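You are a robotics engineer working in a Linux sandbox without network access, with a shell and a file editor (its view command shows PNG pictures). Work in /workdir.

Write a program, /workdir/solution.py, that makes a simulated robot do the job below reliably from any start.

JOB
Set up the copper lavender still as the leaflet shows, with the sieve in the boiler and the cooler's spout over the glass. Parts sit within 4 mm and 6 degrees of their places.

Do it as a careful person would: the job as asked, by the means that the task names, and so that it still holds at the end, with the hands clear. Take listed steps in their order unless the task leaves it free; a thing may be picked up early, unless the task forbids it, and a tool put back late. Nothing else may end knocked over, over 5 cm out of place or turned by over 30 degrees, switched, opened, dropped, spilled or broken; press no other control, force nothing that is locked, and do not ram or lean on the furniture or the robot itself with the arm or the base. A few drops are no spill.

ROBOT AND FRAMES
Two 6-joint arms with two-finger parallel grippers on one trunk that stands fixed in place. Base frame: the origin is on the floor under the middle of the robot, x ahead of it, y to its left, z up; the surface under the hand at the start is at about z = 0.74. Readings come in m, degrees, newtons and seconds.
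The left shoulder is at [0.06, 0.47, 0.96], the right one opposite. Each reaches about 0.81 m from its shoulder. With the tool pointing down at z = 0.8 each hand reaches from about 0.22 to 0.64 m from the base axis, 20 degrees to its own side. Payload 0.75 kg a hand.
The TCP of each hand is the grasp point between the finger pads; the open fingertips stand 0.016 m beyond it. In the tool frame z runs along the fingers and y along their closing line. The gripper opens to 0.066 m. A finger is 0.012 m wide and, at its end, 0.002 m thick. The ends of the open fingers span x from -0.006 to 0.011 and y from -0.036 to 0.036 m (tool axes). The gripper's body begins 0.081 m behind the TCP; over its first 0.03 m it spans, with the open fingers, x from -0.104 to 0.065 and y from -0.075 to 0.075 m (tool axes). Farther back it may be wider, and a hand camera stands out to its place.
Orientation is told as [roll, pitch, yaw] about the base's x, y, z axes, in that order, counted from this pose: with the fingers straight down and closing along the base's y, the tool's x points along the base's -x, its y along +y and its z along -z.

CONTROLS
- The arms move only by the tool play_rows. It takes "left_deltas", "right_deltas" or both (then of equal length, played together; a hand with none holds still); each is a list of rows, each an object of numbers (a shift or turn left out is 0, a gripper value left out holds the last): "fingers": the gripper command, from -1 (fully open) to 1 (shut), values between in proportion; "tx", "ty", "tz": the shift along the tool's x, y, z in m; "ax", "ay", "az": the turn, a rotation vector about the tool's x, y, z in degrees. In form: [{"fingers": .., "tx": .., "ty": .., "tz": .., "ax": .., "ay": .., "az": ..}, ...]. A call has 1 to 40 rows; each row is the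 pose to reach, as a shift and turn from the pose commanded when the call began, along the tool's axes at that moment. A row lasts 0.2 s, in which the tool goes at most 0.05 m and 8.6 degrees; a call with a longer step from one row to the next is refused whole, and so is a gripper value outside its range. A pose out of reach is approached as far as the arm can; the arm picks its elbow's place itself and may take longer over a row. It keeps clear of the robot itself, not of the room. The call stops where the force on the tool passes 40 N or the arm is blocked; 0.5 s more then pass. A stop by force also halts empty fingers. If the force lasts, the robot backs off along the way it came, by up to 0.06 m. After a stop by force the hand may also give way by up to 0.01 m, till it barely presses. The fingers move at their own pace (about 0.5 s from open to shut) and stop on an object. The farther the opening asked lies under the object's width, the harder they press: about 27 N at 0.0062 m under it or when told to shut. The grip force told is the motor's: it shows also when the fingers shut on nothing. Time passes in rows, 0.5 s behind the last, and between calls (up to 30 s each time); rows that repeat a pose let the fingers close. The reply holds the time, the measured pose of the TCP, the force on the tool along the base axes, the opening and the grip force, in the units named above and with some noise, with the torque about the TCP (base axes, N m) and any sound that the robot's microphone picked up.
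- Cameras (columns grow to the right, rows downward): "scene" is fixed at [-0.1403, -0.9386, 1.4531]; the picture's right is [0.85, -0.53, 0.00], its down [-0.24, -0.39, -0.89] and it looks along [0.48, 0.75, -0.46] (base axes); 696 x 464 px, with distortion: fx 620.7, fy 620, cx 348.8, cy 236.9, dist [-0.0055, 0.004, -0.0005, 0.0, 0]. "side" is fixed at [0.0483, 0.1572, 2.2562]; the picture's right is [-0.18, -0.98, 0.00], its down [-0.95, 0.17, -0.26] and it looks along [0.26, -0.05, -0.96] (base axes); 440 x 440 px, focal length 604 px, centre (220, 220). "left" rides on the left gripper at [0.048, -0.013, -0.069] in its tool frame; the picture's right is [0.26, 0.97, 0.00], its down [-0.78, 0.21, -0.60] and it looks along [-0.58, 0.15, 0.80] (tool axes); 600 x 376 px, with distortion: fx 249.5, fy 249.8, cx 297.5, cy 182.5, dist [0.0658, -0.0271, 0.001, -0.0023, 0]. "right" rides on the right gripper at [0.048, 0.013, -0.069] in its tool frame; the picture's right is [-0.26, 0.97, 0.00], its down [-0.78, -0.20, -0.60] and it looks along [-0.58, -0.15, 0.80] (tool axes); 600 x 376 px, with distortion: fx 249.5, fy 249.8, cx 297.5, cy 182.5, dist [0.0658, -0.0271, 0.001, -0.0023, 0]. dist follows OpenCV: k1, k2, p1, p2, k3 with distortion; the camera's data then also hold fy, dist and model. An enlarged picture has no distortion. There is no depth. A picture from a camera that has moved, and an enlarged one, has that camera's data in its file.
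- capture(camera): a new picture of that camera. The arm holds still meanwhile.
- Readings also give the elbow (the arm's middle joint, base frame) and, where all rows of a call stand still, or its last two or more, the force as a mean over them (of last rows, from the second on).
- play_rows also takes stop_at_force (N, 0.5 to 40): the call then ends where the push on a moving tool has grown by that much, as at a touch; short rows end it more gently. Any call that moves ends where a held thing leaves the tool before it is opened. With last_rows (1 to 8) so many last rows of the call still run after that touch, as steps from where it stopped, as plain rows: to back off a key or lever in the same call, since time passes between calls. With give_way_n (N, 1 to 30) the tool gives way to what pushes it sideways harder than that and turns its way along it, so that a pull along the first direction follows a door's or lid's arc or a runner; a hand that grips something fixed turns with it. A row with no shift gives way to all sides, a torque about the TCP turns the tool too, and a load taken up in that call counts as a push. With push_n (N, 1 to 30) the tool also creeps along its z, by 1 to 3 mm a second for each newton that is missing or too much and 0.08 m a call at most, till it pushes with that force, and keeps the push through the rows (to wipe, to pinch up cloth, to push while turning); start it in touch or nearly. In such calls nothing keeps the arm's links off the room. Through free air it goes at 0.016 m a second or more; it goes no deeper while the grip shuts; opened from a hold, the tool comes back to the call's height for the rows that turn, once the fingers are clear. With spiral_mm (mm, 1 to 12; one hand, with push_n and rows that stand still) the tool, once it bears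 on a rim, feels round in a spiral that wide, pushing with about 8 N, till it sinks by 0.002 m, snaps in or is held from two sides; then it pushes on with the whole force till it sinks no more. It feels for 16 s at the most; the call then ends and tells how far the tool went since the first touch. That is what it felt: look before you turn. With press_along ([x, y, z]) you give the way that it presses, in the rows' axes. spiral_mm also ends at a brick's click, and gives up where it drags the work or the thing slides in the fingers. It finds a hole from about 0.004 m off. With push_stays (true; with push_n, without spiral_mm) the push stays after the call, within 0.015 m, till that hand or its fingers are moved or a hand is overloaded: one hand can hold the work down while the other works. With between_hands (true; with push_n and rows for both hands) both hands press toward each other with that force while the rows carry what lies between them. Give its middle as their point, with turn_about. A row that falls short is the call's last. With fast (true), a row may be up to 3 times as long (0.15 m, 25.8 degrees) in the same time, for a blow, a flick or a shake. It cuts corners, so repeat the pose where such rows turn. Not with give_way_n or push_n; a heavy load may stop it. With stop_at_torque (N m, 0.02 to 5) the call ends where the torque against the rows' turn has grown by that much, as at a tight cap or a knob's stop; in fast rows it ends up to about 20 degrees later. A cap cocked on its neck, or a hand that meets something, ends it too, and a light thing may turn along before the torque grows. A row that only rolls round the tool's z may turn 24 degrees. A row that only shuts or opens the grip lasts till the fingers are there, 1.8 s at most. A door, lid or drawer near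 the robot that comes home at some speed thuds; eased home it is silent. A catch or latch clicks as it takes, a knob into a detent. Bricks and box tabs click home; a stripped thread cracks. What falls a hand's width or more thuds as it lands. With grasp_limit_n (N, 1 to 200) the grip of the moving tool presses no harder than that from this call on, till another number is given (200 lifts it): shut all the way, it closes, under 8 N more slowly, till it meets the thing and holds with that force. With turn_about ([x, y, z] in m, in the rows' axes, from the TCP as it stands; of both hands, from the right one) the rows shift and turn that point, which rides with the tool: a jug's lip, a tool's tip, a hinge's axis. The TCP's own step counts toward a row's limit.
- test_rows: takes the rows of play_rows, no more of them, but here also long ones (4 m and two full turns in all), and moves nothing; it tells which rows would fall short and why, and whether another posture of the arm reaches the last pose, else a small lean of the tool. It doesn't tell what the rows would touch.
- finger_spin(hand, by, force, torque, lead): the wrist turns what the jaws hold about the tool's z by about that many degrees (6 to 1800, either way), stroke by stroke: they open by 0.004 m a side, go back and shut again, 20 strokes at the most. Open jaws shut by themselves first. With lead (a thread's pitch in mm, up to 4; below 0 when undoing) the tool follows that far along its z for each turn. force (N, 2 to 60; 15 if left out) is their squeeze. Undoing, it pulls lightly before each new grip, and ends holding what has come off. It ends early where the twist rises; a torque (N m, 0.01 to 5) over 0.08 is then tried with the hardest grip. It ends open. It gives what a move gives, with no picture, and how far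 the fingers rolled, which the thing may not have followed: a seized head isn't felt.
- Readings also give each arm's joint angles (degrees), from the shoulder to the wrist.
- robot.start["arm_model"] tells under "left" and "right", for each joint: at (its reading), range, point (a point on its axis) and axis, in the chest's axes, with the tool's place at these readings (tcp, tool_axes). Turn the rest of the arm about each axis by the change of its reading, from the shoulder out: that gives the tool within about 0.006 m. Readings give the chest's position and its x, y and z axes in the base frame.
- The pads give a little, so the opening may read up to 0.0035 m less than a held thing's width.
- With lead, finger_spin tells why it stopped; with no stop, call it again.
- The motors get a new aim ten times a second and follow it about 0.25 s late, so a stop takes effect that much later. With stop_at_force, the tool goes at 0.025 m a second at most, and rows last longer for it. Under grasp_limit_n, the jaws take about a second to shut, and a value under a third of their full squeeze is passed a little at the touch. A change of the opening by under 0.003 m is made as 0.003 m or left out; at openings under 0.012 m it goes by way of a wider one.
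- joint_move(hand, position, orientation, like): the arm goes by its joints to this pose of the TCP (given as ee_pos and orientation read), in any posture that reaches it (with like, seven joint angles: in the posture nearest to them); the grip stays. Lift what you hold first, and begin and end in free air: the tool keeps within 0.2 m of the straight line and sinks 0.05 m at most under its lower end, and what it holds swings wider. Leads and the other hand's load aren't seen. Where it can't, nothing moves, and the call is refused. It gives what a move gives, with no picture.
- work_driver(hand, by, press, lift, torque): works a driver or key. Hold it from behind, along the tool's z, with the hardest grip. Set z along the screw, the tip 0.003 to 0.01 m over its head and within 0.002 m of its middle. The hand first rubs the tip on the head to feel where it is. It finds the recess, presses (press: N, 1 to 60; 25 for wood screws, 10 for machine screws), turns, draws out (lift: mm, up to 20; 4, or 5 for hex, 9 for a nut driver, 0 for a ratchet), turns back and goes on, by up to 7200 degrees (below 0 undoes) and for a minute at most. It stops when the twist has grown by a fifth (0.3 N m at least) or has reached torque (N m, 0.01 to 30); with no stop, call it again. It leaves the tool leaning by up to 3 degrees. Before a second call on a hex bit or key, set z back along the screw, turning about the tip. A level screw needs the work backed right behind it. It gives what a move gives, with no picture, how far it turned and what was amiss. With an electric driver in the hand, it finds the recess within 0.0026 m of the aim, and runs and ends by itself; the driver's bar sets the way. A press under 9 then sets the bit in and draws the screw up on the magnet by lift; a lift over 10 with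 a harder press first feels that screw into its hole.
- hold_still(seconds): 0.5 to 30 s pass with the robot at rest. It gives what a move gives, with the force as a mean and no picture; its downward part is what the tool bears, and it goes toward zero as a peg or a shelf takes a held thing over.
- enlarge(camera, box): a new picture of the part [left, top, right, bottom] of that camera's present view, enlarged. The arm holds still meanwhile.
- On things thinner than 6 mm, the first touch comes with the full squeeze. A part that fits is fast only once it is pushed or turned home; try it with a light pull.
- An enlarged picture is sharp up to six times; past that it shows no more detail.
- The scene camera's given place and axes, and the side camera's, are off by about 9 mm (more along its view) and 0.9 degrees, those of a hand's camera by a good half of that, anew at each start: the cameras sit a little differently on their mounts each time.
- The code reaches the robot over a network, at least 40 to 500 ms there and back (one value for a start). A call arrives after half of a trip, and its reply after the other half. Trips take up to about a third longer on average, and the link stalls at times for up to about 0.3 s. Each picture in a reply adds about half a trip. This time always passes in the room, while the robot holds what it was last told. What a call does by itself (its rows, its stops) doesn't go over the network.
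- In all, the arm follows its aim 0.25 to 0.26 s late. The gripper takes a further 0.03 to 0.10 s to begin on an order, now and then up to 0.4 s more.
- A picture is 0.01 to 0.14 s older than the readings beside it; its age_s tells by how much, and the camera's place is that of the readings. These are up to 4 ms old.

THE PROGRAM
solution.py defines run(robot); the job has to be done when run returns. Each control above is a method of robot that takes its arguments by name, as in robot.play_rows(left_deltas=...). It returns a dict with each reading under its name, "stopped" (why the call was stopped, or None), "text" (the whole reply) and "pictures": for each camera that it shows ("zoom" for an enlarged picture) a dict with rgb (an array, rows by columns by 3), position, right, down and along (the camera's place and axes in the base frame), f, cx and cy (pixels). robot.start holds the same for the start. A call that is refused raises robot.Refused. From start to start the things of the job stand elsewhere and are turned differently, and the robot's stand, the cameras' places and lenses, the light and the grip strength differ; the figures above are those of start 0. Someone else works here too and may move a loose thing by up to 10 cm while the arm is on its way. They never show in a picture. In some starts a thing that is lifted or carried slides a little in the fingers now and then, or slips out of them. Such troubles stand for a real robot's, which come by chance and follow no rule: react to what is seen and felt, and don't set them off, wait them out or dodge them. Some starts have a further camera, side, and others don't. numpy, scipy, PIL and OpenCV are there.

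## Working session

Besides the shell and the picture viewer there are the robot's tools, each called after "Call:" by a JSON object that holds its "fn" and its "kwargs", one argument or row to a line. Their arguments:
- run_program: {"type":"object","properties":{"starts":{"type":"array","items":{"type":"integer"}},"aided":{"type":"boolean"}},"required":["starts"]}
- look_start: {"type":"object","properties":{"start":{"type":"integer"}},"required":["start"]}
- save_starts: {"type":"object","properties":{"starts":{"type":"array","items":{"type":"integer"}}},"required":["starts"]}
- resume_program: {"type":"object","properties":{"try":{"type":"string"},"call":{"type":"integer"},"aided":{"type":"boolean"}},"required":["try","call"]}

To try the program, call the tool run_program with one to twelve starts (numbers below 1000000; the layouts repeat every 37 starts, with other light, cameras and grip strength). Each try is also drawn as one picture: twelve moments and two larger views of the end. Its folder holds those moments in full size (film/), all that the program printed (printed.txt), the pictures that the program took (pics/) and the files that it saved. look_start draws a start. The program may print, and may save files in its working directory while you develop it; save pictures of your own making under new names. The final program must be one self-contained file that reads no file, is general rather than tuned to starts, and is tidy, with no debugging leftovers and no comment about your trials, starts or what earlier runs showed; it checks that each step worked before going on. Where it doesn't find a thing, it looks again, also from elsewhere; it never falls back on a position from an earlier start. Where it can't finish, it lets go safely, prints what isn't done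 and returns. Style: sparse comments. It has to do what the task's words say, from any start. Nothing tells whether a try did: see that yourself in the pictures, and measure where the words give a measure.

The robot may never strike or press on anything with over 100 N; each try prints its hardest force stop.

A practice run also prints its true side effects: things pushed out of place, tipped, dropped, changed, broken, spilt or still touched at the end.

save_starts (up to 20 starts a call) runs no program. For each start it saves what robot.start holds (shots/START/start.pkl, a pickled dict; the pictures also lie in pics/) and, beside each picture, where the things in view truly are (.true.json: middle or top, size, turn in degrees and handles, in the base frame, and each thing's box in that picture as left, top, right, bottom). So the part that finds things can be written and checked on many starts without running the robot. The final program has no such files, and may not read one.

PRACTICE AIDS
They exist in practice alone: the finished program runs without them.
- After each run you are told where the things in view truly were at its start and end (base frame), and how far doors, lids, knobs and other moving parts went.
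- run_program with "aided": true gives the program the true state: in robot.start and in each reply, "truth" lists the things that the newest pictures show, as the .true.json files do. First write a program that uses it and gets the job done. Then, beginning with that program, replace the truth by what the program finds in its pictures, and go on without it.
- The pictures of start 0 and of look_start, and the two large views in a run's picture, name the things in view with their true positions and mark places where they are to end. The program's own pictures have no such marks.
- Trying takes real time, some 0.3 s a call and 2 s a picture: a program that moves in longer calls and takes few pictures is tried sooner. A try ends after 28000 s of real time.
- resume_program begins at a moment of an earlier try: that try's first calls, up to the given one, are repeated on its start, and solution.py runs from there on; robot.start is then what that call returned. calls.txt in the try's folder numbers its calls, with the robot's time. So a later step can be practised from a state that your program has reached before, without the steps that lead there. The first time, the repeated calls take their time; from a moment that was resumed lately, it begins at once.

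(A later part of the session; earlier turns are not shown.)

View /workdir/view/a.png

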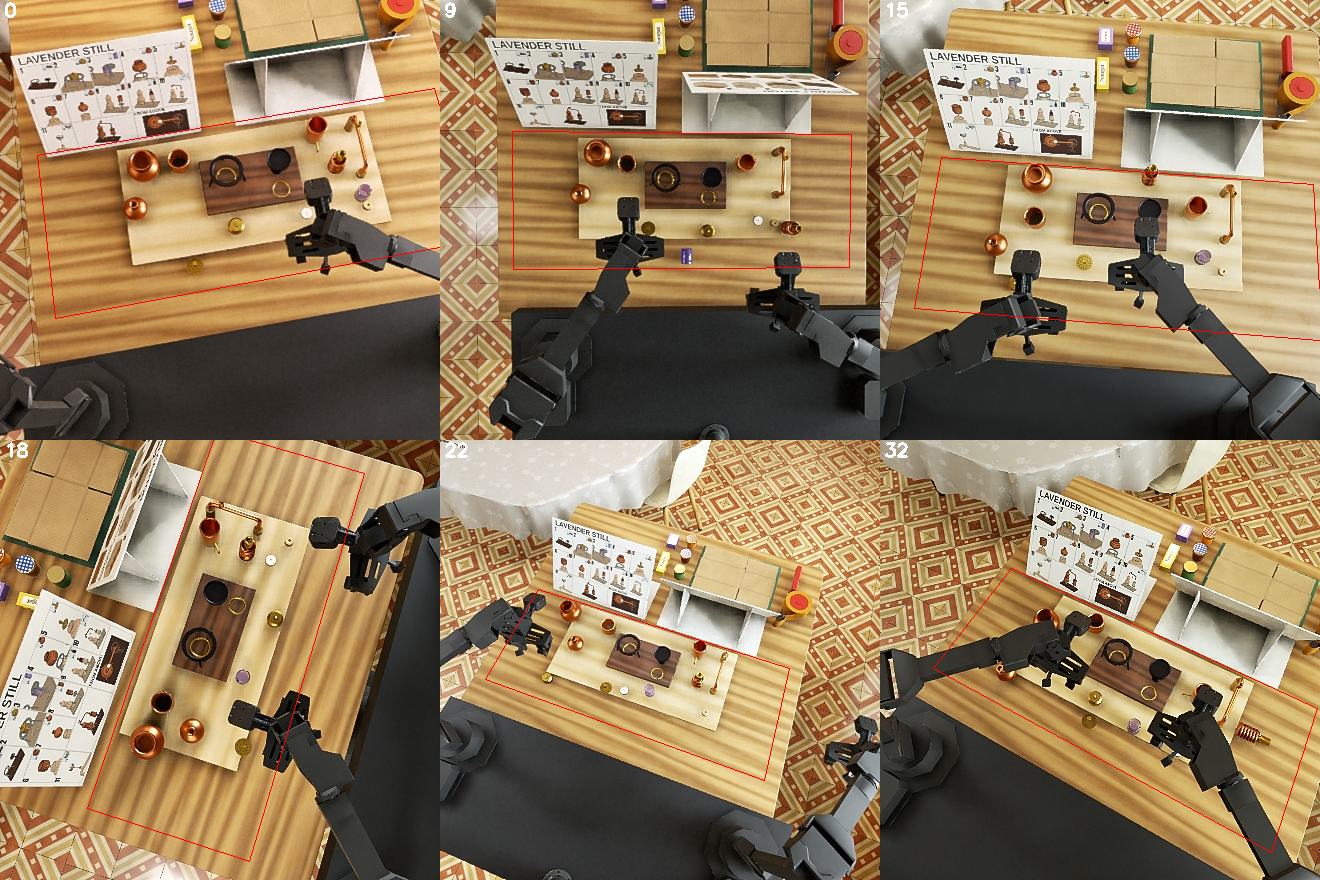

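Call:
{"fn": "run_program", "kwargs": {
  "starts": [5,12,8,18,2,7,15,27,36,34]
}}

```text
start 5: the program ran to its end; ended at 744 s after 487 calls; force stops 0; side effects: none; picture: runs/012_start5/film.png
truly, at the start (base frame, m): spirit burner middle [0.343, 0.248, 0.757], turned -131.0 degrees; boiler middle [0.634, 0.297, 0.784], turned 81.0 degrees; sieve middle [0.367, 0.144, 0.757], turned -105.0 degrees; column middle [0.59, 0.163, 0.775], turned -90.0 degrees; onion head middle [0.524, 0.294, 0.782], turned 25.0 degrees; cooler middle [0.661, -0.242, 0.788], turned 170.0 degrees; cooling coil middle [0.545, -0.21, 0.799], turned -90.0 degrees; swan neck middle [0.598, -0.31, 0.802], turned -180.0 degrees; thermometer middle [0.44, -0.201, 0.765], turned 55.0 degrees; collecting glass middle [0.353, -0.232, 0.764], turned -106.0 degrees; still stand middle [0.56, -0.02, 0.795], turned -90.0 degrees; lavender still board middle [0.55, -0.02, 0.772], turned -90.0 degrees
truly, at the end (base frame, m): spirit burner middle [0.578, 0.046, 0.785], turned 169.0 degrees; boiler middle [0.579, 0.045, 0.846], turned 50.0 degrees; sieve middle [0.58, 0.044, 0.881], turned -124.0 degrees; column middle [0.579, 0.045, 0.893], turned -97.0 degrees; onion head middle [0.58, 0.045, 0.938], turned 42.0 degrees; cooler middle [0.566, -0.089, 0.868], turned -91.0 degrees; cooling coil middle [0.58, -0.09, 0.883], turned -103.0 degrees; swan neck middle [0.581, -0.022, 0.966], turned -90.0 degrees; thermometer middle [0.581, 0.015, 1.013], turned 121.0 degrees; collecting glass middle [0.521, -0.09, 0.792], turned -114.0 degrees
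truly, parts that move: brown carton back top flap turns from 90 (shut) to 0 (open) degrees: 0 at the start, 0 to 0 on the way, 0 at the end; brown carton front top flap turns from 90 (shut) to 0 (open) degrees: 0 at the start, 0 to 0 on the way, 0 at the end; brown carton left top flap turns from 90 (shut) to 0 (open) degrees: 0 at the start, 0 to 0 on the way, 0 at the end

start 12: the program ran to its end; ended at 768 s after 511 calls; force stops 0; side effects: none; picture: runs/012_start12/film.png
truly, at the start (base frame, m): spirit burner middle [0.357, 0.244, 0.757], turned 12.0 degrees; boiler middle [0.645, 0.305, 0.784], turned -90.0 degrees; sieve middle [0.4, 0.144, 0.769], turned 76.0 degrees; column middle [0.59, 0.213, 0.775], turned -90.0 degrees; onion head middle [0.537, 0.365, 0.782], turned 162.0 degrees; cooler middle [0.635, -0.192, 0.788], turned -117.0 degrees; cooling coil middle [0.543, -0.194, 0.799], turned 22.0 degrees; swan neck middle [0.597, -0.26, 0.802], turned 180.0 degrees; thermometer middle [0.442, 0.072, 0.765], turned -114.0 degrees; collecting glass middle [0.439, -0.076, 0.776], turned 14.0 degrees; still stand middle [0.56, 0.03, 0.795], turned -90.0 degrees; lavender still board middle [0.55, 0.03, 0.772], turned -90.0 degrees
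truly, at the end (base frame, m): spirit burner middle [0.578, 0.095, 0.785], turned 75.0 degrees; boiler middle [0.579, 0.094, 0.846], turned -104.0 degrees; sieve middle [0.58, 0.094, 0.881], turned 123.0 degrees; column middle [0.579, 0.094, 0.893], turned -97.0 degrees; onion head middle [0.579, 0.094, 0.938], turned 167.0 degrees; cooler middle [0.566, -0.04, 0.868], turned -88.0 degrees; cooling coil middle [0.58, -0.04, 0.883], turned 3.0 degrees; swan neck middle [0.58, 0.027, 0.966], turned -90.0 degrees; thermometer middle [0.58, 0.064, 1.013], turned -126.0 degrees; collecting glass middle [0.521, -0.039, 0.792], turned 13.0 degrees
truly, parts that move: brown carton left top flap turns from 90 (shut) to 0 (open) degrees: 0 at the start, 0 to 0 on the way, 0 at the end; brown carton back top flap turns from 90 (shut) to 0 (open) degrees: 0 at the start, 0 to 0 on the way, 0 at the end

start 8: the program ran to its end; ended at 819 s after 511 calls; force stops 0; side effects: none; picture: runs/012_start8/film.png
truly, at the start (base frame, m): spirit burner middle [0.368, 0.011, 0.757], turned -69.0 degrees; boiler middle [0.664, 0.243, 0.784], turned -90.0 degrees; sieve middle [0.336, 0.091, 0.757], turned 151.0 degrees; column middle [0.547, 0.183, 0.775], turned -95.0 degrees; onion head middle [0.541, 0.273, 0.782], turned -32.0 degrees; cooler middle [0.629, -0.222, 0.788], turned 94.0 degrees; cooling coil middle [0.548, -0.231, 0.799], turned 71.0 degrees; swan neck middle [0.598, -0.31, 0.802], turned -180.0 degrees; thermometer middle [0.445, -0.148, 0.765], turned -154.0 degrees; collecting glass middle [0.418, 0.099, 0.776], turned -85.0 degrees; still stand middle [0.56, -0.02, 0.795], turned -90.0 degrees; lavender still board middle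 [0.55, -0.02, 0.772], turned -90.0 degrees
truly, at the end (base frame, m): spirit burner middle [0.578, 0.045, 0.785], turned -65.0 degrees; boiler middle [0.579, 0.045, 0.846], turned -112.0 degrees; sieve middle [0.579, 0.044, 0.881], turned -157.0 degrees; column middle [0.58, 0.045, 0.893], turned -80.0 degrees; onion head middle [0.579, 0.044, 0.938], turned 6.0 degrees; cooler middle [0.566, -0.089, 0.868], turned -93.0 degrees; cooling coil middle [0.58, -0.09, 0.883], turned 54.0 degrees; swan neck middle [0.579, -0.023, 0.966], turned -89.0 degrees; thermometer middle [0.579, 0.014, 1.013], turned -100.0 degrees; collecting glass middle [0.521, -0.09, 0.792], turned -133.0 degrees
truly, parts that move: brown carton left top flap turns from 90 (shut) to 0 (open) degrees: 0 at the start, 0 to 0 on the way, 0 at the end; brown carton front top flap turns from 90 (shut) to 0 (open) degrees: 0 at the start, 0 to 0 on the way, 0 at the end; brown carton back top flap turns from 90 (shut) to 0 (open) degrees: 0 at the start, 0 to 0 on the way, 0 at the end

start 18: the program ran to its end; ended at 853 s after 499 calls; force stops 0; side effects: none; picture: runs/012_start18/film.png
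truly, at the start (base frame, m): spirit burner middle [0.464, -0.139, 0.769], turned -122.0 degrees; boiler middle [0.68, 0.266, 0.784], turned 94.0 degrees; sieve middle [0.442, 0.205, 0.769], turned 150.0 degrees; column middle [0.673, 0.16, 0.775], turned 119.0 degrees; onion head middle [0.58, 0.205, 0.782], turned -90.0 degrees; cooler middle [0.688, -0.292, 0.788], turned -134.0 degrees; cooling coil middle [0.59, -0.29, 0.799], turned 82.0 degrees; swan neck middle [0.647, -0.36, 0.802], turned 180.0 degrees; thermometer middle [0.522, -0.284, 0.765], turned 93.0 degrees; collecting glass middle [0.499, 0.035, 0.776], turned 16.0 degrees; still stand middle [0.61, -0.07, 0.795], turned -90.0 degrees; lavender still board middle [0.6, -0.07, 0.772], turned -90.0 degrees
truly, at the end (base frame, m): spirit burner middle [0.628, -0.004, 0.785], turned -79.0 degrees; boiler middle [0.629, -0.006, 0.846], turned 99.0 degrees; sieve middle [0.629, -0.007, 0.881], turned -142.0 degrees; column middle [0.629, -0.007, 0.893], turned 123.0 degrees; onion head middle [0.63, -0.006, 0.938], turned -82.0 degrees; cooler middle [0.616, -0.14, 0.868], turned -89.0 degrees; cooling coil middle [0.629, -0.139, 0.883], turned 66.0 degrees; swan neck middle [0.63, -0.073, 0.966], turned -90.0 degrees; thermometer middle [0.629, -0.035, 1.013], turned 175.0 degrees; collecting glass middle [0.571, -0.141, 0.792], turned -10.0 degrees
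truly, parts that move: brown carton back top flap turns from 90 (shut) to 0 (open) degrees: 0 at the start, 0 to 0 on the way, 0 at the end; brown carton front top flap turns from 90 (shut) to 0 (open) degrees: 0 at the start, 0 to 0 on the way, 0 at the end; brown carton left top flap turns from 90 (shut) to 0 (open) degrees: 0 at the start, 0 to 0 on the way, 0 at the end

start 2: the program ran to its end; ended at 166 s after 112 calls; force stops 0; side effects: none; picture: runs/012_start2/film.png
truly, at the start (base frame, m): spirit burner middle [0.395, -0.065, 0.769], turned 28.0 degrees; boiler middle [0.624, 0.34, 0.779], turned -23.0 degrees; sieve middle [0.407, 0.037, 0.769], turned 93.0 degrees; column middle [0.405, 0.378, 0.768], turned 1.0 degrees; onion head middle [0.522, 0.403, 0.764], turned -71.0 degrees; cooler middle [0.647, -0.21, 0.788], turned -90.0 degrees; cooling coil middle [0.545, -0.21, 0.799], turned -90.0 degrees; swan neck middle [0.598, -0.31, 0.802], turned -180.0 degrees; thermometer middle [0.337, -0.159, 0.753], turned 83.0 degrees; collecting glass middle [0.462, -0.255, 0.776], turned 102.0 degrees; still stand middle [0.56, -0.02, 0.795], turned -90.0 degrees; lavender still board middle [0.55, -0.02, 0.772], turned -90.0 degrees
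truly, at the end (base frame, m): spirit burner middle [0.395, -0.065, 0.769], turned 28.0 degrees; boiler middle [0.624, 0.34, 0.779], turned -23.0 degrees; sieve middle [0.407, 0.037, 0.769], turned 93.0 degrees; column middle [0.405, 0.378, 0.768], turned 1.0 degrees; onion head middle [0.522, 0.403, 0.764], turned -71.0 degrees; cooler middle [0.647, -0.21, 0.788], turned -90.0 degrees; cooling coil middle [0.545, -0.21, 0.799], turned -90.0 degrees; swan neck middle [0.598, -0.31, 0.802], turned -180.0 degrees; thermometer middle [0.337, -0.159, 0.753], turned 83.0 degrees; collecting glass middle [0.462, -0.255, 0.776], turned 102.0 degrees

start 7: the program ran to its end; ended at 189 s after 135 calls; force stops 0; side effects: none; picture: runs/012_start7/film.png
truly, at the start (base frame, m): spirit burner middle [0.442, 0.011, 0.769], turned 1.0 degrees; boiler middle [0.656, 0.305, 0.784], turned -60.0 degrees; sieve middle [0.401, 0.222, 0.769], turned 150.0 degrees; column middle [0.59, 0.163, 0.775], turned -90.0 degrees; onion head middle [0.542, 0.268, 0.782], turned -4.0 degrees; cooler middle [0.547, -0.423, 0.768], turned 174.0 degrees; cooling coil middle [0.569, -0.252, 0.799], turned -167.0 degrees; swan neck middle [0.597, -0.31, 0.802], turned 180.0 degrees; thermometer middle [0.422, -0.348, 0.765], turned -75.0 degrees; collecting glass middle [0.33, -0.144, 0.757], turned 93.0 degrees; still stand middle [0.56, -0.02, 0.795], turned -90.0 degrees; lavender still board middle [0.55, -0.02, 0.772], turned -90.0 degrees
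truly, at the end (base frame, m): spirit burner middle [0.579, 0.044, 0.785], turned 20.0 degrees; boiler middle [0.656, 0.305, 0.784], turned -60.0 degrees; sieve middle [0.401, 0.222, 0.769], turned 150.0 degrees; column middle [0.59, 0.163, 0.775], turned -90.0 degrees; onion head middle [0.542, 0.268, 0.782], turned -4.0 degrees; cooler middle [0.547, -0.423, 0.768], turned 174.0 degrees; cooling coil middle [0.569, -0.252, 0.799], turned -167.0 degrees; swan neck middle [0.597, -0.31, 0.802], turned 180.0 degrees; thermometer middle [0.422, -0.348, 0.765], turned -75.0 degrees; collecting glass middle [0.33, -0.144, 0.757], turned 93.0 degrees

start 15: the program ran to its end; ended at 344 s after 184 calls; force stops 0; side effects: none; picture: runs/012_start15/film.png
truly, at the start (base frame, m): spirit burner middle [0.367, 0.153, 0.757], turned -154.0 degrees; boiler middle [0.666, 0.127, 0.784], turned -93.0 degrees; sieve middle [0.439, -0.026, 0.769], turned -51.0 degrees; column middle [0.548, 0.119, 0.775], turned 55.0 degrees; onion head middle [0.467, 0.217, 0.782], turned 148.0 degrees; cooler middle [0.603, -0.332, 0.788], turned 2.0 degrees; cooling coil middle [0.693, -0.193, 0.799], turned 0.0 degrees; swan neck middle [0.597, -0.41, 0.802], turned 180.0 degrees; thermometer middle [0.331, -0.339, 0.753], turned -10.0 degrees; collecting glass middle [0.472, -0.345, 0.776], turned -169.0 degrees; still stand middle [0.56, -0.12, 0.795], turned -90.0 degrees; lavender still board middle [0.55, -0.12, 0.772], turned -90.0 degrees
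truly, at the end (base frame, m): spirit burner middle [0.579, -0.055, 0.785], turned -172.0 degrees; boiler middle [0.666, 0.127, 0.784], turned -93.0 degrees; sieve middle [0.439, -0.026, 0.769], turned -51.0 degrees; column middle [0.548, 0.119, 0.775], turned 55.0 degrees; onion head middle [0.467, 0.217, 0.782], turned 148.0 degrees; cooler middle [0.603, -0.332, 0.788], turned 2.0 degrees; cooling coil middle [0.693, -0.193, 0.799], turned 0.0 degrees; swan neck middle [0.597, -0.41, 0.802], turned 180.0 degrees; thermometer middle [0.331, -0.339, 0.753], turned -10.0 degrees; collecting glass middle [0.472, -0.345, 0.776], turned -169.0 degrees

start 27: the program ran to its end; ended at 178 s after 126 calls; force stops 0; side effects: none; picture: runs/012_start27/film.png
truly, at the start (base frame, m): spirit burner middle [0.411, 0.068, 0.769], turned -60.0 degrees; boiler middle [0.645, 0.205, 0.784], turned -90.0 degrees; sieve middle [0.429, -0.091, 0.769], turned 20.0 degrees; column middle [0.542, 0.175, 0.775], turned -77.0 degrees; onion head middle [0.525, 0.345, 0.764], turned 16.0 degrees; cooler middle [0.534, -0.257, 0.788], turned -96.0 degrees; cooling coil middle [0.526, -0.466, 0.761], turned 178.0 degrees; swan neck middle [0.597, -0.36, 0.802], turned 180.0 degrees; thermometer middle [0.366, -0.173, 0.755], turned -94.0 degrees; collecting glass middle [0.438, -0.297, 0.776], turned 8.0 degrees; still stand middle [0.56, -0.07, 0.795], turned -90.0 degrees; lavender still board middle [0.55, -0.07, 0.772], turned -90.0 degrees
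truly, at the end (base frame, m): spirit burner middle [0.411, 0.068, 0.769], turned -60.0 degrees; boiler middle [0.645, 0.205, 0.784], turned -90.0 degrees; sieve middle [0.429, -0.091, 0.769], turned 20.0 degrees; column middle [0.542, 0.175, 0.775], turned -77.0 degrees; onion head middle [0.525, 0.345, 0.764], turned 16.0 degrees; cooler middle [0.534, -0.257, 0.788], turned -96.0 degrees; cooling coil middle [0.526, -0.466, 0.761], turned 178.0 degrees; swan neck middle [0.597, -0.36, 0.802], turned 180.0 degrees; thermometer middle [0.366, -0.173, 0.755], turned -94.0 degrees; collecting glass middle [0.438, -0.297, 0.776], turned 8.0 degrees

start 36: the program ran to its end; ended at 121 s after 97 calls; force stops 0; side effects: none; picture: runs/012_start36/film.png
truly, at the start (base frame, m): spirit burner middle [0.365, -0.141, 0.757], turned 76.0 degrees; boiler middle [0.645, 0.055, 0.784], turned -90.0 degrees; sieve middle [0.363, 0.084, 0.757], turned -175.0 degrees; column middle [0.59, -0.037, 0.775], turned -90.0 degrees; onion head middle [0.451, 0.118, 0.782], turned 79.0 degrees; cooler middle [0.667, -0.436, 0.788], turned 157.0 degrees; cooling coil middle [0.682, -0.21, 0.799], turned -38.0 degrees; swan neck middle [0.598, -0.51, 0.802], turned -180.0 degrees; thermometer middle [0.442, -0.3, 0.765], turned 151.0 degrees; collecting glass middle [0.329, -0.489, 0.757], turned -91.0 degrees; still stand middle [0.56, -0.22, 0.795], turned -90.0 degrees; lavender still board middle [0.55, -0.22, 0.772], turned -90.0 degrees
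truly, at the end (base frame, m): spirit burner middle [0.365, -0.141, 0.757], turned 76.0 degrees; boiler middle [0.645, 0.055, 0.784], turned -90.0 degrees; sieve middle [0.363, 0.084, 0.757], turned -175.0 degrees; column middle [0.59, -0.037, 0.775], turned -90.0 degrees; onion head middle [0.451, 0.118, 0.782], turned 79.0 degrees; cooler middle [0.667, -0.436, 0.788], turned 157.0 degrees; cooling coil middle [0.682, -0.21, 0.799], turned -38.0 degrees; swan neck middle [0.598, -0.51, 0.802], turned -180.0 degrees; thermometer middle [0.442, -0.3, 0.765], turned 151.0 degrees; collecting glass middle [0.329, -0.489, 0.757], turned -91.0 degrees

start 34: the program ran to its end; ended at 1890 s after 876 calls; force stops 0; side effects: none; picture: runs/012_start34/film.png
truly, at the start (base frame, m): spirit burner middle [0.505, 0.099, 0.769], turned -176.0 degrees; boiler middle [0.694, 0.198, 0.784], turned -21.0 degrees; sieve middle [0.414, 0.179, 0.757], turned -173.0 degrees; column middle [0.64, 0.063, 0.775], turned -90.0 degrees; onion head middle [0.533, 0.214, 0.782], turned -127.0 degrees; cooler middle [0.669, -0.311, 0.788], turned -161.0 degrees; cooling coil middle [0.595, -0.31, 0.799], turned -90.0 degrees; swan neck middle [0.647, -0.41, 0.802], turned 180.0 degrees; thermometer middle [0.473, -0.132, 0.765], turned 89.0 degrees; collecting glass middle [0.449, -0.195, 0.776], turned 84.0 degrees
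truly, at the end (base frame, m): spirit burner middle [0.628, -0.055, 0.785], turned 129.0 degrees; boiler middle [0.628, -0.055, 0.846], turned -94.0 degrees; sieve middle [0.628, -0.055, 0.881], turned 138.0 degrees; column middle [0.288, 0.168, 0.763], turned 74.0 degrees; onion head middle [0.533, 0.214, 0.782], turned -127.0 degrees; cooler middle [0.669, -0.311, 0.788], turned -161.0 degrees; cooling coil middle [0.595, -0.31, 0.799], turned -90.0 degrees; swan neck middle [0.647, -0.41, 0.802], turned 180.0 degrees; thermometer middle [0.473, -0.132, 0.765], turned 89.0 degrees; collecting glass middle [0.571, -0.19, 0.792], turned 81.0 degrees
```

```bash
cd /workdir; for s in 2 7 15 27 36; do echo "--- $s"; grep -v "observe\|mount\|stand \[\|support" runs/012_start$s/dbg.txt | sed -n '10,$p' | cut -c1-200 | uniq | head -24; done
```

```text
--- 2
[67] Matrix is not positive definite
[70] Matrix is not positive definite
[73] Matrix is not positive definite
[76] Matrix is not positive definite
[79] Matrix is not positive definite
[82] Matrix is not positive definite
[85] Matrix is not positive definite
[88] Matrix is not positive definite
[91] Matrix is not positive definite
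[94] Matrix is not positive definite
[97] Matrix is not positive definite
[100] Matrix is not positive definite
[103] Matrix is not positive definite
[106] Matrix is not positive definite
[109] Matrix is not positive definite
[112] Matrix is not positive definite
[113] Not done: spirit burner, collecting glass, boiler, sieve, column, onion head, cooler, cooling coil, swan neck, thermometer
[113] t 224.98963260650635 16.968013407 165.7 221.248
--- 7
[54] found spirit burner 0.57 [0.45  0.024 0.769] tilt 0 
[54] ===== spirit burner  88.3
[54] plan spirit burner  left seat cost 6.8 width 5 tilts 30u 30u drop 0.0 [81. 11.] [50.  1.]
[66] closed spirit burner 0.0042 4.9 [ 0.3  0.3 -0.7 -0.2  0.1 -0.1]
[81] down spirit burner 0.0 [ 0.4 -0.4  0.8  0.2  0.3  0. ]
[81] let go spirit burner [ 0.4 -0.4  0.8  0.2  0.3  0. ]
[86] misfit spirit burner [-1.2  0.6  2.2  0.7  0.7  0. ] True
[93] Matrix is not positive definite
[96] Matrix is not positive definite
[99] Matrix is not positive definite
[102] Matrix is not positive definite
[105] Matrix is not positive definite
[108] Matrix is not positive definite
[111] Matrix is not positive definite
[114] Matrix is not positive definite
[117] Matrix is not positive definite
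[120] Matrix is not positive definite
[123] Matrix is not positive definite
[126] Matrix is not positive definite
[129] Matrix is not positive definite
[132] Matrix is not positive definite
[135] Matrix is not positive definite
[136] Not done: collecting glass, boiler, sieve, column, onion head, cooler, cooling coil, swan neck, thermometer
[136] t 274.5971155166626 34.36796223 188.9 229.516
--- 15
[86] found spirit burner 0.44 [0.358 0.155 0.757] tilt 0 
[92] found spirit burner 0.52 [0.358 0.154 0.757] tilt 0 
[92] ===== spirit burner  176.5
[92] plan spirit burner  right seat cost 10.2 width 5 tilts 35u 35u drop 0.003 [45.  5.] [60. -2.]
[105] closed spirit burner 0.0035 31.7 [ 0.3 -0.4 -0.5  0.  -0.1  0.1]
[118] down spirit burner 0.003 [ 0.8  0.5 -2.4  0.3 -0.4  0. ]
[118] let go spirit burner [ 0.8  0.5 -2.4  0.3 -0.4  0. ]
[123] misfit spirit burner [-0.7 -0.7  1.8 -0.7  0.5 -0. ] True
[129] found collecting glass 0.65 [ 0.457 -0.345  0.778] tilt 180 
[129] ===== collecting glass  246.2
[129] plan collecting glass  right set down [ 0.3  -0.07  0.76] tilt 90 cost 8.4 width 36 tilts 40o 50u drop 0.0 [115.  56.] [ 83. 135.]
[136] Matrix is not positive definite
[139] Matrix is not positive definite
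[145] Matrix is not positive definite
[151] Matrix is not positive definite
[154] Matrix is not positive definite
[157] Matrix is not positive definite
[160] Matrix is not positive definite
[163] Matrix is not positive definite
[166] Matrix is not positive definite
[169] Matrix is not positive definite
[172] Matrix is not positive definite
[175] Matrix is not positive definite
[178] Matrix is not positive definite
--- 27
[81] Matrix is not positive definite
[84] Matrix is not positive definite
[87] Matrix is not positive definite
[90] Matrix is not positive definite
[93] Matrix is not positive definite
[96] Matrix is not positive definite
[99] Matrix is not positive definite
[102] Matrix is not positive definite
[105] Matrix is not positive definite
[108] Matrix is not positive definite
[111] Matrix is not positive definite
[114] Matrix is not positive definite
[117] Matrix is not positive definite
[120] Matrix is not positive definite
[123] Matrix is not positive definite
[126] Matrix is not positive definite
[127] Not done: spirit burner, collecting glass, boiler, sieve, column, onion head, cooler, cooling coil, swan neck, thermometer
[127] t 237.58314538002014 18.199919756 177.8 223.652
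--- 36
[55] Matrix is not positive definite
[58] Matrix is not positive definite
[61] Matrix is not positive definite
[64] Matrix is not positive definite
[67] Matrix is not positive definite
[70] Matrix is not positive definite
[73] Matrix is not positive definite
[76] Matrix is not positive definite
[79] Matrix is not positive definite
[82] Matrix is not positive definite
[85] Matrix is not positive definite
[88] Matrix is not positive definite
[91] Matrix is not positive definite
[94] Matrix is not positive definite
[97] Matrix is not positive definite
[98] Not done: spirit burner, collecting glass, boiler, sieve, column, onion head, cooler, cooling coil, swan neck, thermometer
[98] t 170.59003353118896 14.743653596 120.5 231.448
```

```bash
cd /workdir; for s in 34; do echo "--- $s"; grep -v "observe\|mount\|stand \[\|support\|let go" runs/012_start$s/dbg.txt | sed -n '10,$p' | cut -c1-170 | uniq | head -100; done; for s in 5 12 8 18; do echo "--- $s"; grep -v "observe\|mount\|stand \[\|support\|let go\|found\|closed\|down \|=====\|plan\|True" runs/012_start$s/dbg.txt | cut -c1-170; done
```

```text
--- 34
[54] found spirit burner 0.46 [0.502 0.126 0.769] tilt 0 
[54] ===== spirit burner  104.5
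[54] plan spirit burner  right seat cost 12.6 width 5 tilts 40u 40u drop 0.009 [ 43. -12.] [ 55. -14.]
[59] the spirit burner isn't where it was
[72] found spirit burner 0.51 [0.487 0.185 0.769] tilt 0 
[78] found spirit burner 0.58 [0.486 0.184 0.769] tilt 0 
[78] ===== spirit burner  172.6
[78] plan spirit burner  left set down [0.38 0.08 0.74] tilt 0 cost 16.5 width 11 tilts 5u 5u drop 0.0 [70. 64.] [74. 65.]
[90] closed spirit burner 0.01 32.7 [-0.2 -0.2  0.3 -0.1 -0.  -0.1]
[108] found spirit burner 0.37 [0.377 0.079 0.757] tilt 0 
[108] ===== spirit burner  236.8
[108] plan spirit burner  right seat cost 9.3 width 5 tilts 35u 35u drop 0.003 [ 80. -53.] [ 47. -12.]
[123] closed spirit burner 0.0 23.3 [-1.   1.7  2.2  0.3 -0.1  0.2]
[123] the fingers didn't close well on the spirit burner
[133] found spirit burner 0.38 [0.382 0.098 0.757] tilt 0 
[133] ===== spirit burner  301.9
[133] plan spirit burner  right seat cost 9.2 width 5 tilts 35u 35u drop 0.003 [ 74. -44.] [ 47. -12.]
[146] closed spirit burner 0.0044 5.2 [-0.7 -0.3 -0.6 -0.3  0.1  0. ]
[163] down spirit burner 0.003 [ 0.7  0.6  0.1  0.   0.1 -0.4]
[168] misfit spirit burner [-0.1  0.5  0.2  0.1 -0.2 -0. ] True
[174] found cooling coil 0.55 [ 0.612 -0.279  0.799] tilt 0 0.6391682736228573
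[180] found collecting glass 0.58 [ 0.46  -0.171  0.776] tilt 0 
[180] ===== collecting glass  401.6
[180] plan collecting glass  right seat cost 0.2 width 36 tilts 5u 5u drop 0.0 [94. 19.] [56. 15.]
[193] closed collecting glass 0.0334 32.1 [-1.4 -0.1 -2.  -0.2  0.3 -0.3]
[208] down collecting glass 0.0 [ 0.7  0.1  1.4 -0.  -0.   0.1]
[213] misfit collecting glass [-0.9 -0.1  0.7 -0.7  3.5  0. ] True
[221] found boiler 0.57 [0.686 0.234 0.784] tilt 0 
[221] ===== boiler  489.9
[221] plan boiler  left set down [0.38 0.08 0.74] tilt 0 cost 7.8 width 56 tilts 60u 60u drop 0.0 [ 68. 105.] [ 81. 128.]
[235] closed boiler 0.0544 32.3 [-0.1 -0.4 -0.1 -0.   0.3 -0.1]
[241] the boiler has shifted in the fingers
[242] plan boiler held left set down [0.38 0.08 0.74] tilt 0 cost 7.0 width 55 tilts 60u 61u drop 0.0 [ 82. 125.] [ 82. 129.]
[256] found boiler 0.58 [0.379 0.08  0.772] tilt 0 
[256] ===== boiler  564.7
[256] plan boiler  right seat cost 0.8 width 56 tilts 45u 45u drop 0.0 [71. 90.] [51. 47.]
[270] closed boiler 0.055 31.8 [-0.  -0.5 -0.4 -0.3  0.  -0. ]
[288] down boiler 0.0 [ 0.3 -0.3  0.6  0.   0.2  0. ]
[293] misfit boiler [ 0.3 -0.1 -0.2 -0.  -0.1 -0. ] True
[300] found sieve 0.52 [0.407 0.201 0.757] tilt 0 
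[300] ===== sieve  658.6
[300] plan sieve  left set down [0.38 0.08 0.74] tilt 0 cost 7.0 width 13 tilts 0o 0o drop 0.0 [ 92. -21.] [ 71. -19.]
[312] closed sieve 0.0115 31.4 [ 0.   0.3 -0.2 -0.  -0.2  0.1]
[329] found sieve 0.49 [0.378 0.079 0.757] tilt 0 
[329] ===== sieve  720.6
[329] plan sieve  right seat cost 0.8 width 13 tilts 45u 45u drop 0.0 [  78. -102.] [ 51. -52.]
[342] closed sieve 0.0118 30.7 [ 0.1 -0.1  0.3 -0.1  0.   0. ]
[355] down sieve 0.0 [ 0.2 -0.5  0.5 -0.1  0.1  0. ]
[361] misfit sieve [ 0.6  0.1  0.1 -0.1  0.1 -0. ] True
[368] found column 0.61 [0.639 0.096 0.775] tilt 0 
[368] ===== column  806.9
[368] plan column  left set down [0.38 0.   0.74] tilt 0 cost 9.2 width 56 tilts 45o 45o drop 0.0 [ 53. 137.] [74. 74.]
[383] closed column 0.0548 31.6 [ 0.5 -2.4  4.1 -0.1 -0.   0. ]
[496] found column 0.35 [0.761 0.129 0.775] tilt 17 
[594] not found: column
[677] not found: column
[754] not found: column
[779] found column 0.34 [0.749 0.127 0.778] tilt 16 
[787] found column 0.39 [0.741 0.126 0.78 ] tilt 15 
[787] ===== column  1639.7
[787] no grip brings the column to its place
[795] found column 0.39 [0.739 0.125 0.78 ] tilt 14 
[795] ===== column  1660.3
[795] no grip brings the column to its place
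[803] found column 0.41 [0.737 0.125 0.781] tilt 15 
[803] ===== column  1681.0
[803] no grip brings the column to its place
[811] found column 0.40 [0.736 0.125 0.781] tilt 15 
[811] ===== column  1701.5
[811] no grip brings the column to its place
[819] found column 0.40 [0.739 0.125 0.78 ] tilt 15 
[819] ===== column  1722.6
[819] no grip brings the column to its place
[827] found column 0.40 [0.737 0.125 0.781] tilt 15 
[827] ===== column  1744.1
[827] no grip brings the column to its place
[835] found column 0.40 [0.736 0.125 0.781] tilt 15 
[835] ===== column  1765.7
[835] no grip brings the column to its place
[843] found column 0.41 [0.734 0.124 0.782] tilt 15 
[843] ===== column  1787.3
[843] no grip brings the column to its place
[851] found column 0.41 [0.733 0.124 0.782] tilt 15 
[851] ===== column  1808.5
[851] no grip brings the column to its place
[859] found column 0.41 [0.732 0.124 0.782] tilt 15 
[859] ===== column  1830.0
[859] no grip brings the column to its place
[867] found column 0.41 [0.73  0.124 0.783] tilt 15 
[867] ===== column  1851.2
[867] no grip brings the column to its place
[875] found column 0.42 [0.727 0.123 0.783] tilt 15 
[875] ===== column  1873.4
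[875] no grip brings the column to its place
[877] Not done: column, onion head, cooler, cooling coil, swan neck, thermometer
[877] t 2092.474048614502 343.792217257 1890.0 295.88
--- 5
[346] the right arm stopped: stopped in row 6 (right hand): the held thing left the tool; the commanded pose is now the measured one
[393] misfit cooling coil [ 1.3  1.  -3.1  2.8 -0.2  0. ] False
[488] The still is set up.
[488] t 985.9851613044739 72.232079252 743.6 217.48
--- 12
[84] the spirit burner isn't where it was
[512] The still is set up.
[512] t 1021.5680842399597 78.898168054 768.4 295.296
--- 8
[260] the left arm stopped: stopped in row 7 (left hand): the held thing left the tool; the commanded pose is now the measured one
[512] The still is set up.
[512] t 1088.1354472637177 88.802364291 818.4 218.588
--- 18
[67] the fingers didn't close well on the spirit burner
[80] the spirit burner isn't where it was
[283] misfit column [ 0.7 -1.8 -3.7 -0.1  1.4  0. ] False
[500] The still is set up.
[500] t 1067.7770988941193 67.268342254 852.6 221.292
```

```bash
cd /workdir; wc -l src/*; ls tools; cat src/c_vision.py
```

```text
  325 src/a_geom.py
  153 src/b_shapes.py
  267 src/c_vision.py
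  137 src/c_wfind.py
  260 src/d_arm.py
  211 src/e_cell.py
  191 src/f_locate.py
  213 src/g_plan.py
  160 src/h_handle.py
  121 src/i_job.py
 2038 total
b1.py
build.py
cal1.py
dev.py
e1.py
errmodel.py
f1.py
f2.py
f3.py
fake.py
fing.py
handdata.py
head0.py
hp.pkl
hp2.pkl
kin0.py
l1.py
l2.py
l3.py
l4.py
m1.pkl
m1.py
m2.py
mk.py
modelfit.py
mont.py
n1.py
n2.py
n3.py
n4.py
n5.py
plant.py
r1.py
r2.py
replay.py
s1.py
s2.py
spec0.py
spec1.py
spec2.py
spec3.py
surv.py
t1.py
t2.py
t3.py
truth.py
x1.py
x2.py
x3.py
x4.py
x5.py
x6.py
zooms.py
# ---------------------------------------------------------------- fitting shapes to pictures

def spread(shift, tilt, spin=None, height=None):
    """A covariance for a nudge, from deviations in mm and degrees."""
    height = shift if height is None else height
    spin = tilt if spin is None else spin
    return np.diag(np.r_[np.array([shift, shift, height]) * MM, np.array([tilt, tilt, spin]) * DEG] ** 2)


class Frame:
    """A pose within a parent frame, with how well it is known."""

    def __init__(self, T, parent=None, cov=None, pivot=np.zeros(3)):
        self.T, self.parent, self.cov, self.pivot = T, parent, cov, pivot

    def world(self):
        return self.T if self.parent is None else self.parent.world() @ self.T

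    def chain(self):
        return [self] + (self.parent.chain() if self.parent else [])

    def slopes(self, P, G):
        """How G . P changes as this frame is nudged, for world points P that ride with it."""
        R = self.parent.world()[:3, :3] if self.parent else np.eye(3)
        return np.c_[G @ R, np.cross(P - carry(self.world(), self.pivot), G) @ R]


class Body(Frame):
    def __init__(self, name, shape, T, parent=None, cov=None):
        super().__init__(T, parent, cov, shape.centre)
        self.name, self.shape = name, shape

    def centre(self):
        return carry(self.world(), self.shape.centre)


class Part(Body):
    """A part of the kit. `play` is added to its spread after each look; `misses` counts the looks in a row
    that should have shown it and did not."""

    def __init__(self, name, T):
        super().__init__(name, KIT[name].shape, T)
        self.kind, self.seated, self.misses = KIT[name], False, 0
        self.doubt(3, 7)

    def doubt(self, shift, tilt, height=None):
        """Sets how far the part may be off, in mm and degrees; a height goes along its axis."""
        axes = np.kron(np.eye(2), self.T[:3, :3])
        spin = 0 if self.kind.round and len(self.shape.solids) == 1 else max(tilt, 3)
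        self.cov = axes @ spread(shift, tilt, spin, height) @ axes.T
        self.play = self.cov / 16


def camera_pose(pic):
    R = np.stack([pic["right"], pic["down"], pic["along"]], 1)
    return pose(pic["position"], Rotation.from_matrix(R).as_matrix())


class View:
    """One picture, taken by the camera at `frame`."""

    def __init__(self, pic, frame):
        self.frame, self.rgb = frame, np.asarray(pic["rgb"])
        self.f = np.array([pic["f"], pic.get("fy", pic["f"])])
        self.c = np.array([pic["cx"], pic["cy"]]) - PIXEL_ORIGIN
        self.dist = np.array(pic.get("dist", np.zeros(5)), float)
        self.size = np.array(self.rgb.shape[1::-1])
        smooth = cv2.GaussianBlur(self.rgb.astype(np.float32), (0, 0), 0.7)
        gx = cv2.Scharr(smooth, -1, 1, 0, scale=1 / 32)
        gy = cv2.Scharr(smooth, -1, 0, 1, scale=1 / 32)
        self.tensor = np.dstack([(gx * gx).sum(2), (gx * gy).sum(2), (gy * gy).sum(2)])
        self.screens = []

    def eye(self):
        return self.frame.world()[:3, 3]

    def project(self, P):
        Q = carry(inverse(self.frame.world()), P)
        return np.where(Q[..., 2:] > 0.01, self.on_picture(Q[..., :2] / np.maximum(Q[..., 2:], 1e-3)), -1e4)

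    def on_picture(self, xy):
        if self.dist.any():
            x, y = np.moveaxis(xy / np.maximum(norm(xy)[..., None] / 4, 1), -1, 0)
            k1, k2, p1, p2, k3 = self.dist.tolist()
            r2 = np.minimum(x * x + y * y, 2.6)
            s = 1 + r2 * (k1 + r2 * (k2 + r2 * k3))
            xy = np.stack([x * s + 2 * p1 * x * y + p2 * (r2 + 2 * x * x),
                           y * s + 2 * p2 * x * y + p1 * (r2 + 2 * y * y)], -1)
        return np.clip(xy * self.f + self.c, -8e3, 8e3)

    def inside(self, uv, margin=3):
        return ((uv > margin) & (uv < self.size - 1 - margin)).all(-1)

    def faces(self, body):
        """Whether some of the body may lie in the picture."""
        c = carry(inverse(self.frame.world()), body.centre())
        low, high = -self.c / self.f, (self.size - self.c) / self.f
        sides = unit([(1, 0, -low[0]), (0, 1, -low[1]), (-1, 0, high[0]), (0, -1, high[1])])
        return (sides @ c > -body.shape.radius).all()

    def sample(self, image, uv):
        uv = uv.astype(np.float32).reshape(len(uv), -1, 2)
        return cv2.remap(image, uv, None, cv2.INTER_LINEAR, borderMode=cv2.BORDER_REPLICATE)

    def hidden(self, P, bodies):
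        out, eye = np.zeros(len(P), bool), self.eye()
        for b in list(bodies) + self.screens:
            live = ~out
            if live.any() and self.faces(b):
                Ti = inverse(b.world())
                out[live] = b.shape.blocks(carry(Ti, P[live]), carry(Ti, eye))
        return out


PIXEL_ORIGIN = 0.5


class Edges:
    """The edge points that a body should show in a view, and the picture's edges near each."""

    def __init__(self, view, body, others, reach, spacing=3.0):
        self.view, self.body = view, body
        W, eye = body.world(), view.eye()
        rows, first = [], 0
        for k, s in enumerate(body.shape.solids):
            if s.drawn:
                P, D, N, rim, ok = s.outline(carry(inverse(W), eye))
                rows.append(np.c_[P, D, N, rim, first + np.arange(len(P)), np.full(len(P), k)][ok])
                first += len(P)
        rows = np.concatenate(rows)
        P, D, N = carry(W, rows[:, :3]), rows[:, 3:6] @ W[:3, :3].T, rows[:, 6:9] @ W[:3, :3].T
        uv = view.project(P)
        t = view.project(P + 1e-4 * D) - uv
        keep = np.nonzero(view.inside(uv) & (norm(np.cross(D, unit(P - eye))) > 0.15))[0]
        self.expected = len(keep)
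        if len(keep):
            lifted = P[keep] + 0.3 * MM * N[keep] + 1.2 * MM * unit(eye - P[keep])
            keep = keep[~view.hidden(lifted, [body] + [b for b in others if b is not body])]
        if len(keep):
            keep = keep[np.argsort(-rows[keep, 9], kind="stable")]
            cells = np.floor(uv[keep] / spacing).astype(int) @ [1, 4096]
            keep = keep[np.unique(cells, return_index=True)[1]]
        self.P, self.uv, self.rim = P[keep], uv[keep], rows[keep, 9] > 0
        self.index, self.solid = rows[keep, 10].astype(int), rows[keep, 11].astype(int)
        self.count = len(keep)
        if not self.count:
            return
        n = unit(t[keep])[:, ::-1] * [1, -1]
        G = np.stack([((view.project(self.P + 1e-5 * e) - self.uv) * n).sum(1) / 1e-5 for e in np.eye(3)], 1)
        sign = np.where((G * N[keep]).sum(1) < 0, -1.0, 1.0)[:, None]
        self.n, self.G = n * sign, G * sign
        self.blur = np.hypot(1, 0.2 * MM * norm(G))[:, None]
        self.read(reach)

    def read(self, reach):
        self.reach = reach = int(reach)
        steps = np.arange(-reach - 1, reach + 2)
        at = self.uv[:, None] + steps[:, None] * self.n[:, None]
        J = self.view.sample(self.view.tensor, at)
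        nx, ny = self.n[:, :1], self.n[:, 1:]
        across = np.maximum(J[..., 0] * nx * nx + 2 * J[..., 1] * nx * ny + J[..., 2] * ny * ny, 0)
        g = np.sqrt(across)
        a, b, c = g[:, :-2], g[:, 1:-1], g[:, 2:]
        aligned = (across / (J[..., 0] + J[..., 2] + 1.0))[:, 1:-1] ** 6
        peak = (b > a) & (b >= c) & self.view.inside(at[:, 1:-1], 1)
        bend = np.maximum(2 * b - a - c, 1e-6)
        self.strength = np.where(peak, aligned * b * b / (b * b + 50) * bend / (bend + 0.6), 0)
        self.offset = steps[1:-1] + np.where(peak, 0.5 * (c - a) / bend, 0)

    def slopes(self, free):
        mine, cameras = self.body.chain(), self.view.frame.chain()
        return np.concatenate([((f in mine) - (f in cameras)) * f.slopes(self.P, self.G) for f in free], 1)

    def support(self, width=0.9):
        """For each point, how clear an edge lies on it (0 to 1)."""
        if not self.count:
            return np.zeros(0)
        return (self.strength * np.exp(-0.5 * (self.offset / self.blur / width) ** 2)).max(1)


def stacked_cov(free):
    C = np.zeros((6 * len(free), 6 * len(free)))
    for k, f in enumerate(free):
        C[6 * k:6 * k + 6, 6 * k:6 * k + 6] = f.cov + 1e-14 * np.eye(6)
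    return C


def search(J, strength, weight, L, start, rng):
    """The likeliest nudge within the prior (L L') by repeated sampling; J gives pixels per nudge."""
    reach = strength.shape[1] // 2
    A = J @ L
    scale = np.linalg.svd(A, compute_uv=False)[0] / math.sqrt(len(A))
    rows = np.arange(len(A)) * strength.shape[1]
    H = A.T @ A / len(A)
    z = np.r_[np.zeros((1, len(L))), rng.standard_normal((2500, len(L)))]
    shift = J @ start
    width = float(np.clip(scale / 3, 1.0, 5.0))
    while True:
        k = np.arange(-int(2.5 * width), int(2.5 * width) + 1)
        table = np.zeros_like(strength)
        padded = np.pad(strength, ((0, 0), (k[-1], k[-1])))
        for j in k:
            np.maximum(table, padded[:, k[-1] + j:][:, :table.shape[1]] * math.exp(-0.5 * (j / width) ** 2), out=table)
        table[:, [0, -1]] = 0
        table = (table * weight[:, None]).astype(np.float32).ravel()
        step = np.linalg.cholesky(np.linalg.inv(np.eye(len(L)) * 2 + H * (3 / width ** 2)))
        for _ in range(3):
            at = np.clip(z @ A.T + shift + reach + 0.5, 0, 2 * reach).astype(np.int32) + rows
            score = table[at].sum(1) * 0.35 - 0.5 * (z * z).sum(1)
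            best = z[np.argsort(-score)[:40]]
            z = np.r_[best, np.repeat(best, 20, 0) + rng.standard_normal((800, len(L))) @ step.T]
        if width <= 1.0:
            return start + L @ best[0]
        width = max(1.0, width / 1.8)


def fit(views, bodies, free, others=(), wide=True, rounds=3, keep=True, guess=()):
    """Moves the frames in `free` till the bodies' edges lie on the pictures'. Returns the edges."""
    rng = np.random.default_rng(0)
    prior, C = [f.T.copy() for f in free], stacked_cov(free)
    info, L = np.linalg.inv(C), np.linalg.cholesky(C)
    for f, T in zip(free, guess):
        f.T = T
    scene = list(bodies) + [b for b in others if b not in bodies]
    H = info
    for k in range(rounds + 1):
        edges = [e for v in views for b in bodies if v.faces(b) for e in [Edges(v, b, scene, 4)] if e.count]
        if not edges or k == rounds:
            break
        J = np.concatenate([e.slopes(free) for e in edges])
        back = np.concatenate([difference(T, f.T, f.pivot) for T, f in zip(prior, free)])
        d = np.zeros(len(C))
        weight = np.concatenate([np.where(e.rim, 1.0, 0.7) for e in edges])
        blur = np.concatenate([e.blur for e in edges])
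        if wide and k == 0:
            reach = np.clip(3 * np.percentile(norm(J @ L), 90) + 3, 5, 90)
            for e in edges:
                e.read(reach)
        strength = np.concatenate([e.strength for e in edges])
        offset = np.concatenate([e.offset for e in edges])
        if wide and k == 0:
            pick = rng.permutation(len(J))[:500]
            d = search(J[pick], strength[pick], weight[pick] * len(J) / len(pick), L, back, rng)
        top = np.argsort(-strength * np.exp(-0.5 * ((offset - (J @ d)[:, None]) / 3) ** 2), 1)[:, :3]
        strength, offset = np.take_along_axis(strength, top, 1), np.take_along_axis(offset, top, 1)
        for width in (1.6, 1.3, 1.0, 1.0, 0.8, 0.8) if k < rounds - 1 else (1.0, 0.8, 0.7, 0.7, 0.7):
            p = strength * np.exp(-0.5 * ((offset - (J @ d)[:, None]) / blur / width) ** 2)
            p *= (weight / (p.sum(1) + 0.15))[:, None] / (EDGE_NOISE * blur) ** 2
            H = info + J.T @ (J * p.sum(1)[:, None])
            d = np.linalg.solve(H, info @ back + J.T @ (p * offset).sum(1))
        for i, f in enumerate(free):
            f.T = nudged(f.T, d[6 * i:6 * i + 6], f.pivot)
    if keep:
        C = np.linalg.inv(H)
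        for i, f in enumerate(free):
            f.cov = C[6 * i:6 * i + 6, 6 * i:6 * i + 6]
    return edges


EDGE_NOISE = 1.5


def agreement(edges, body=None):
    """The mean edge support of a body's points, and their number."""
    s = [e.support() for e in edges if body is None or e.body is body]
    s = np.concatenate(s) if s else np.zeros(0)
    return (float(s.mean()) if len(s) else 0.0), len(s)
```

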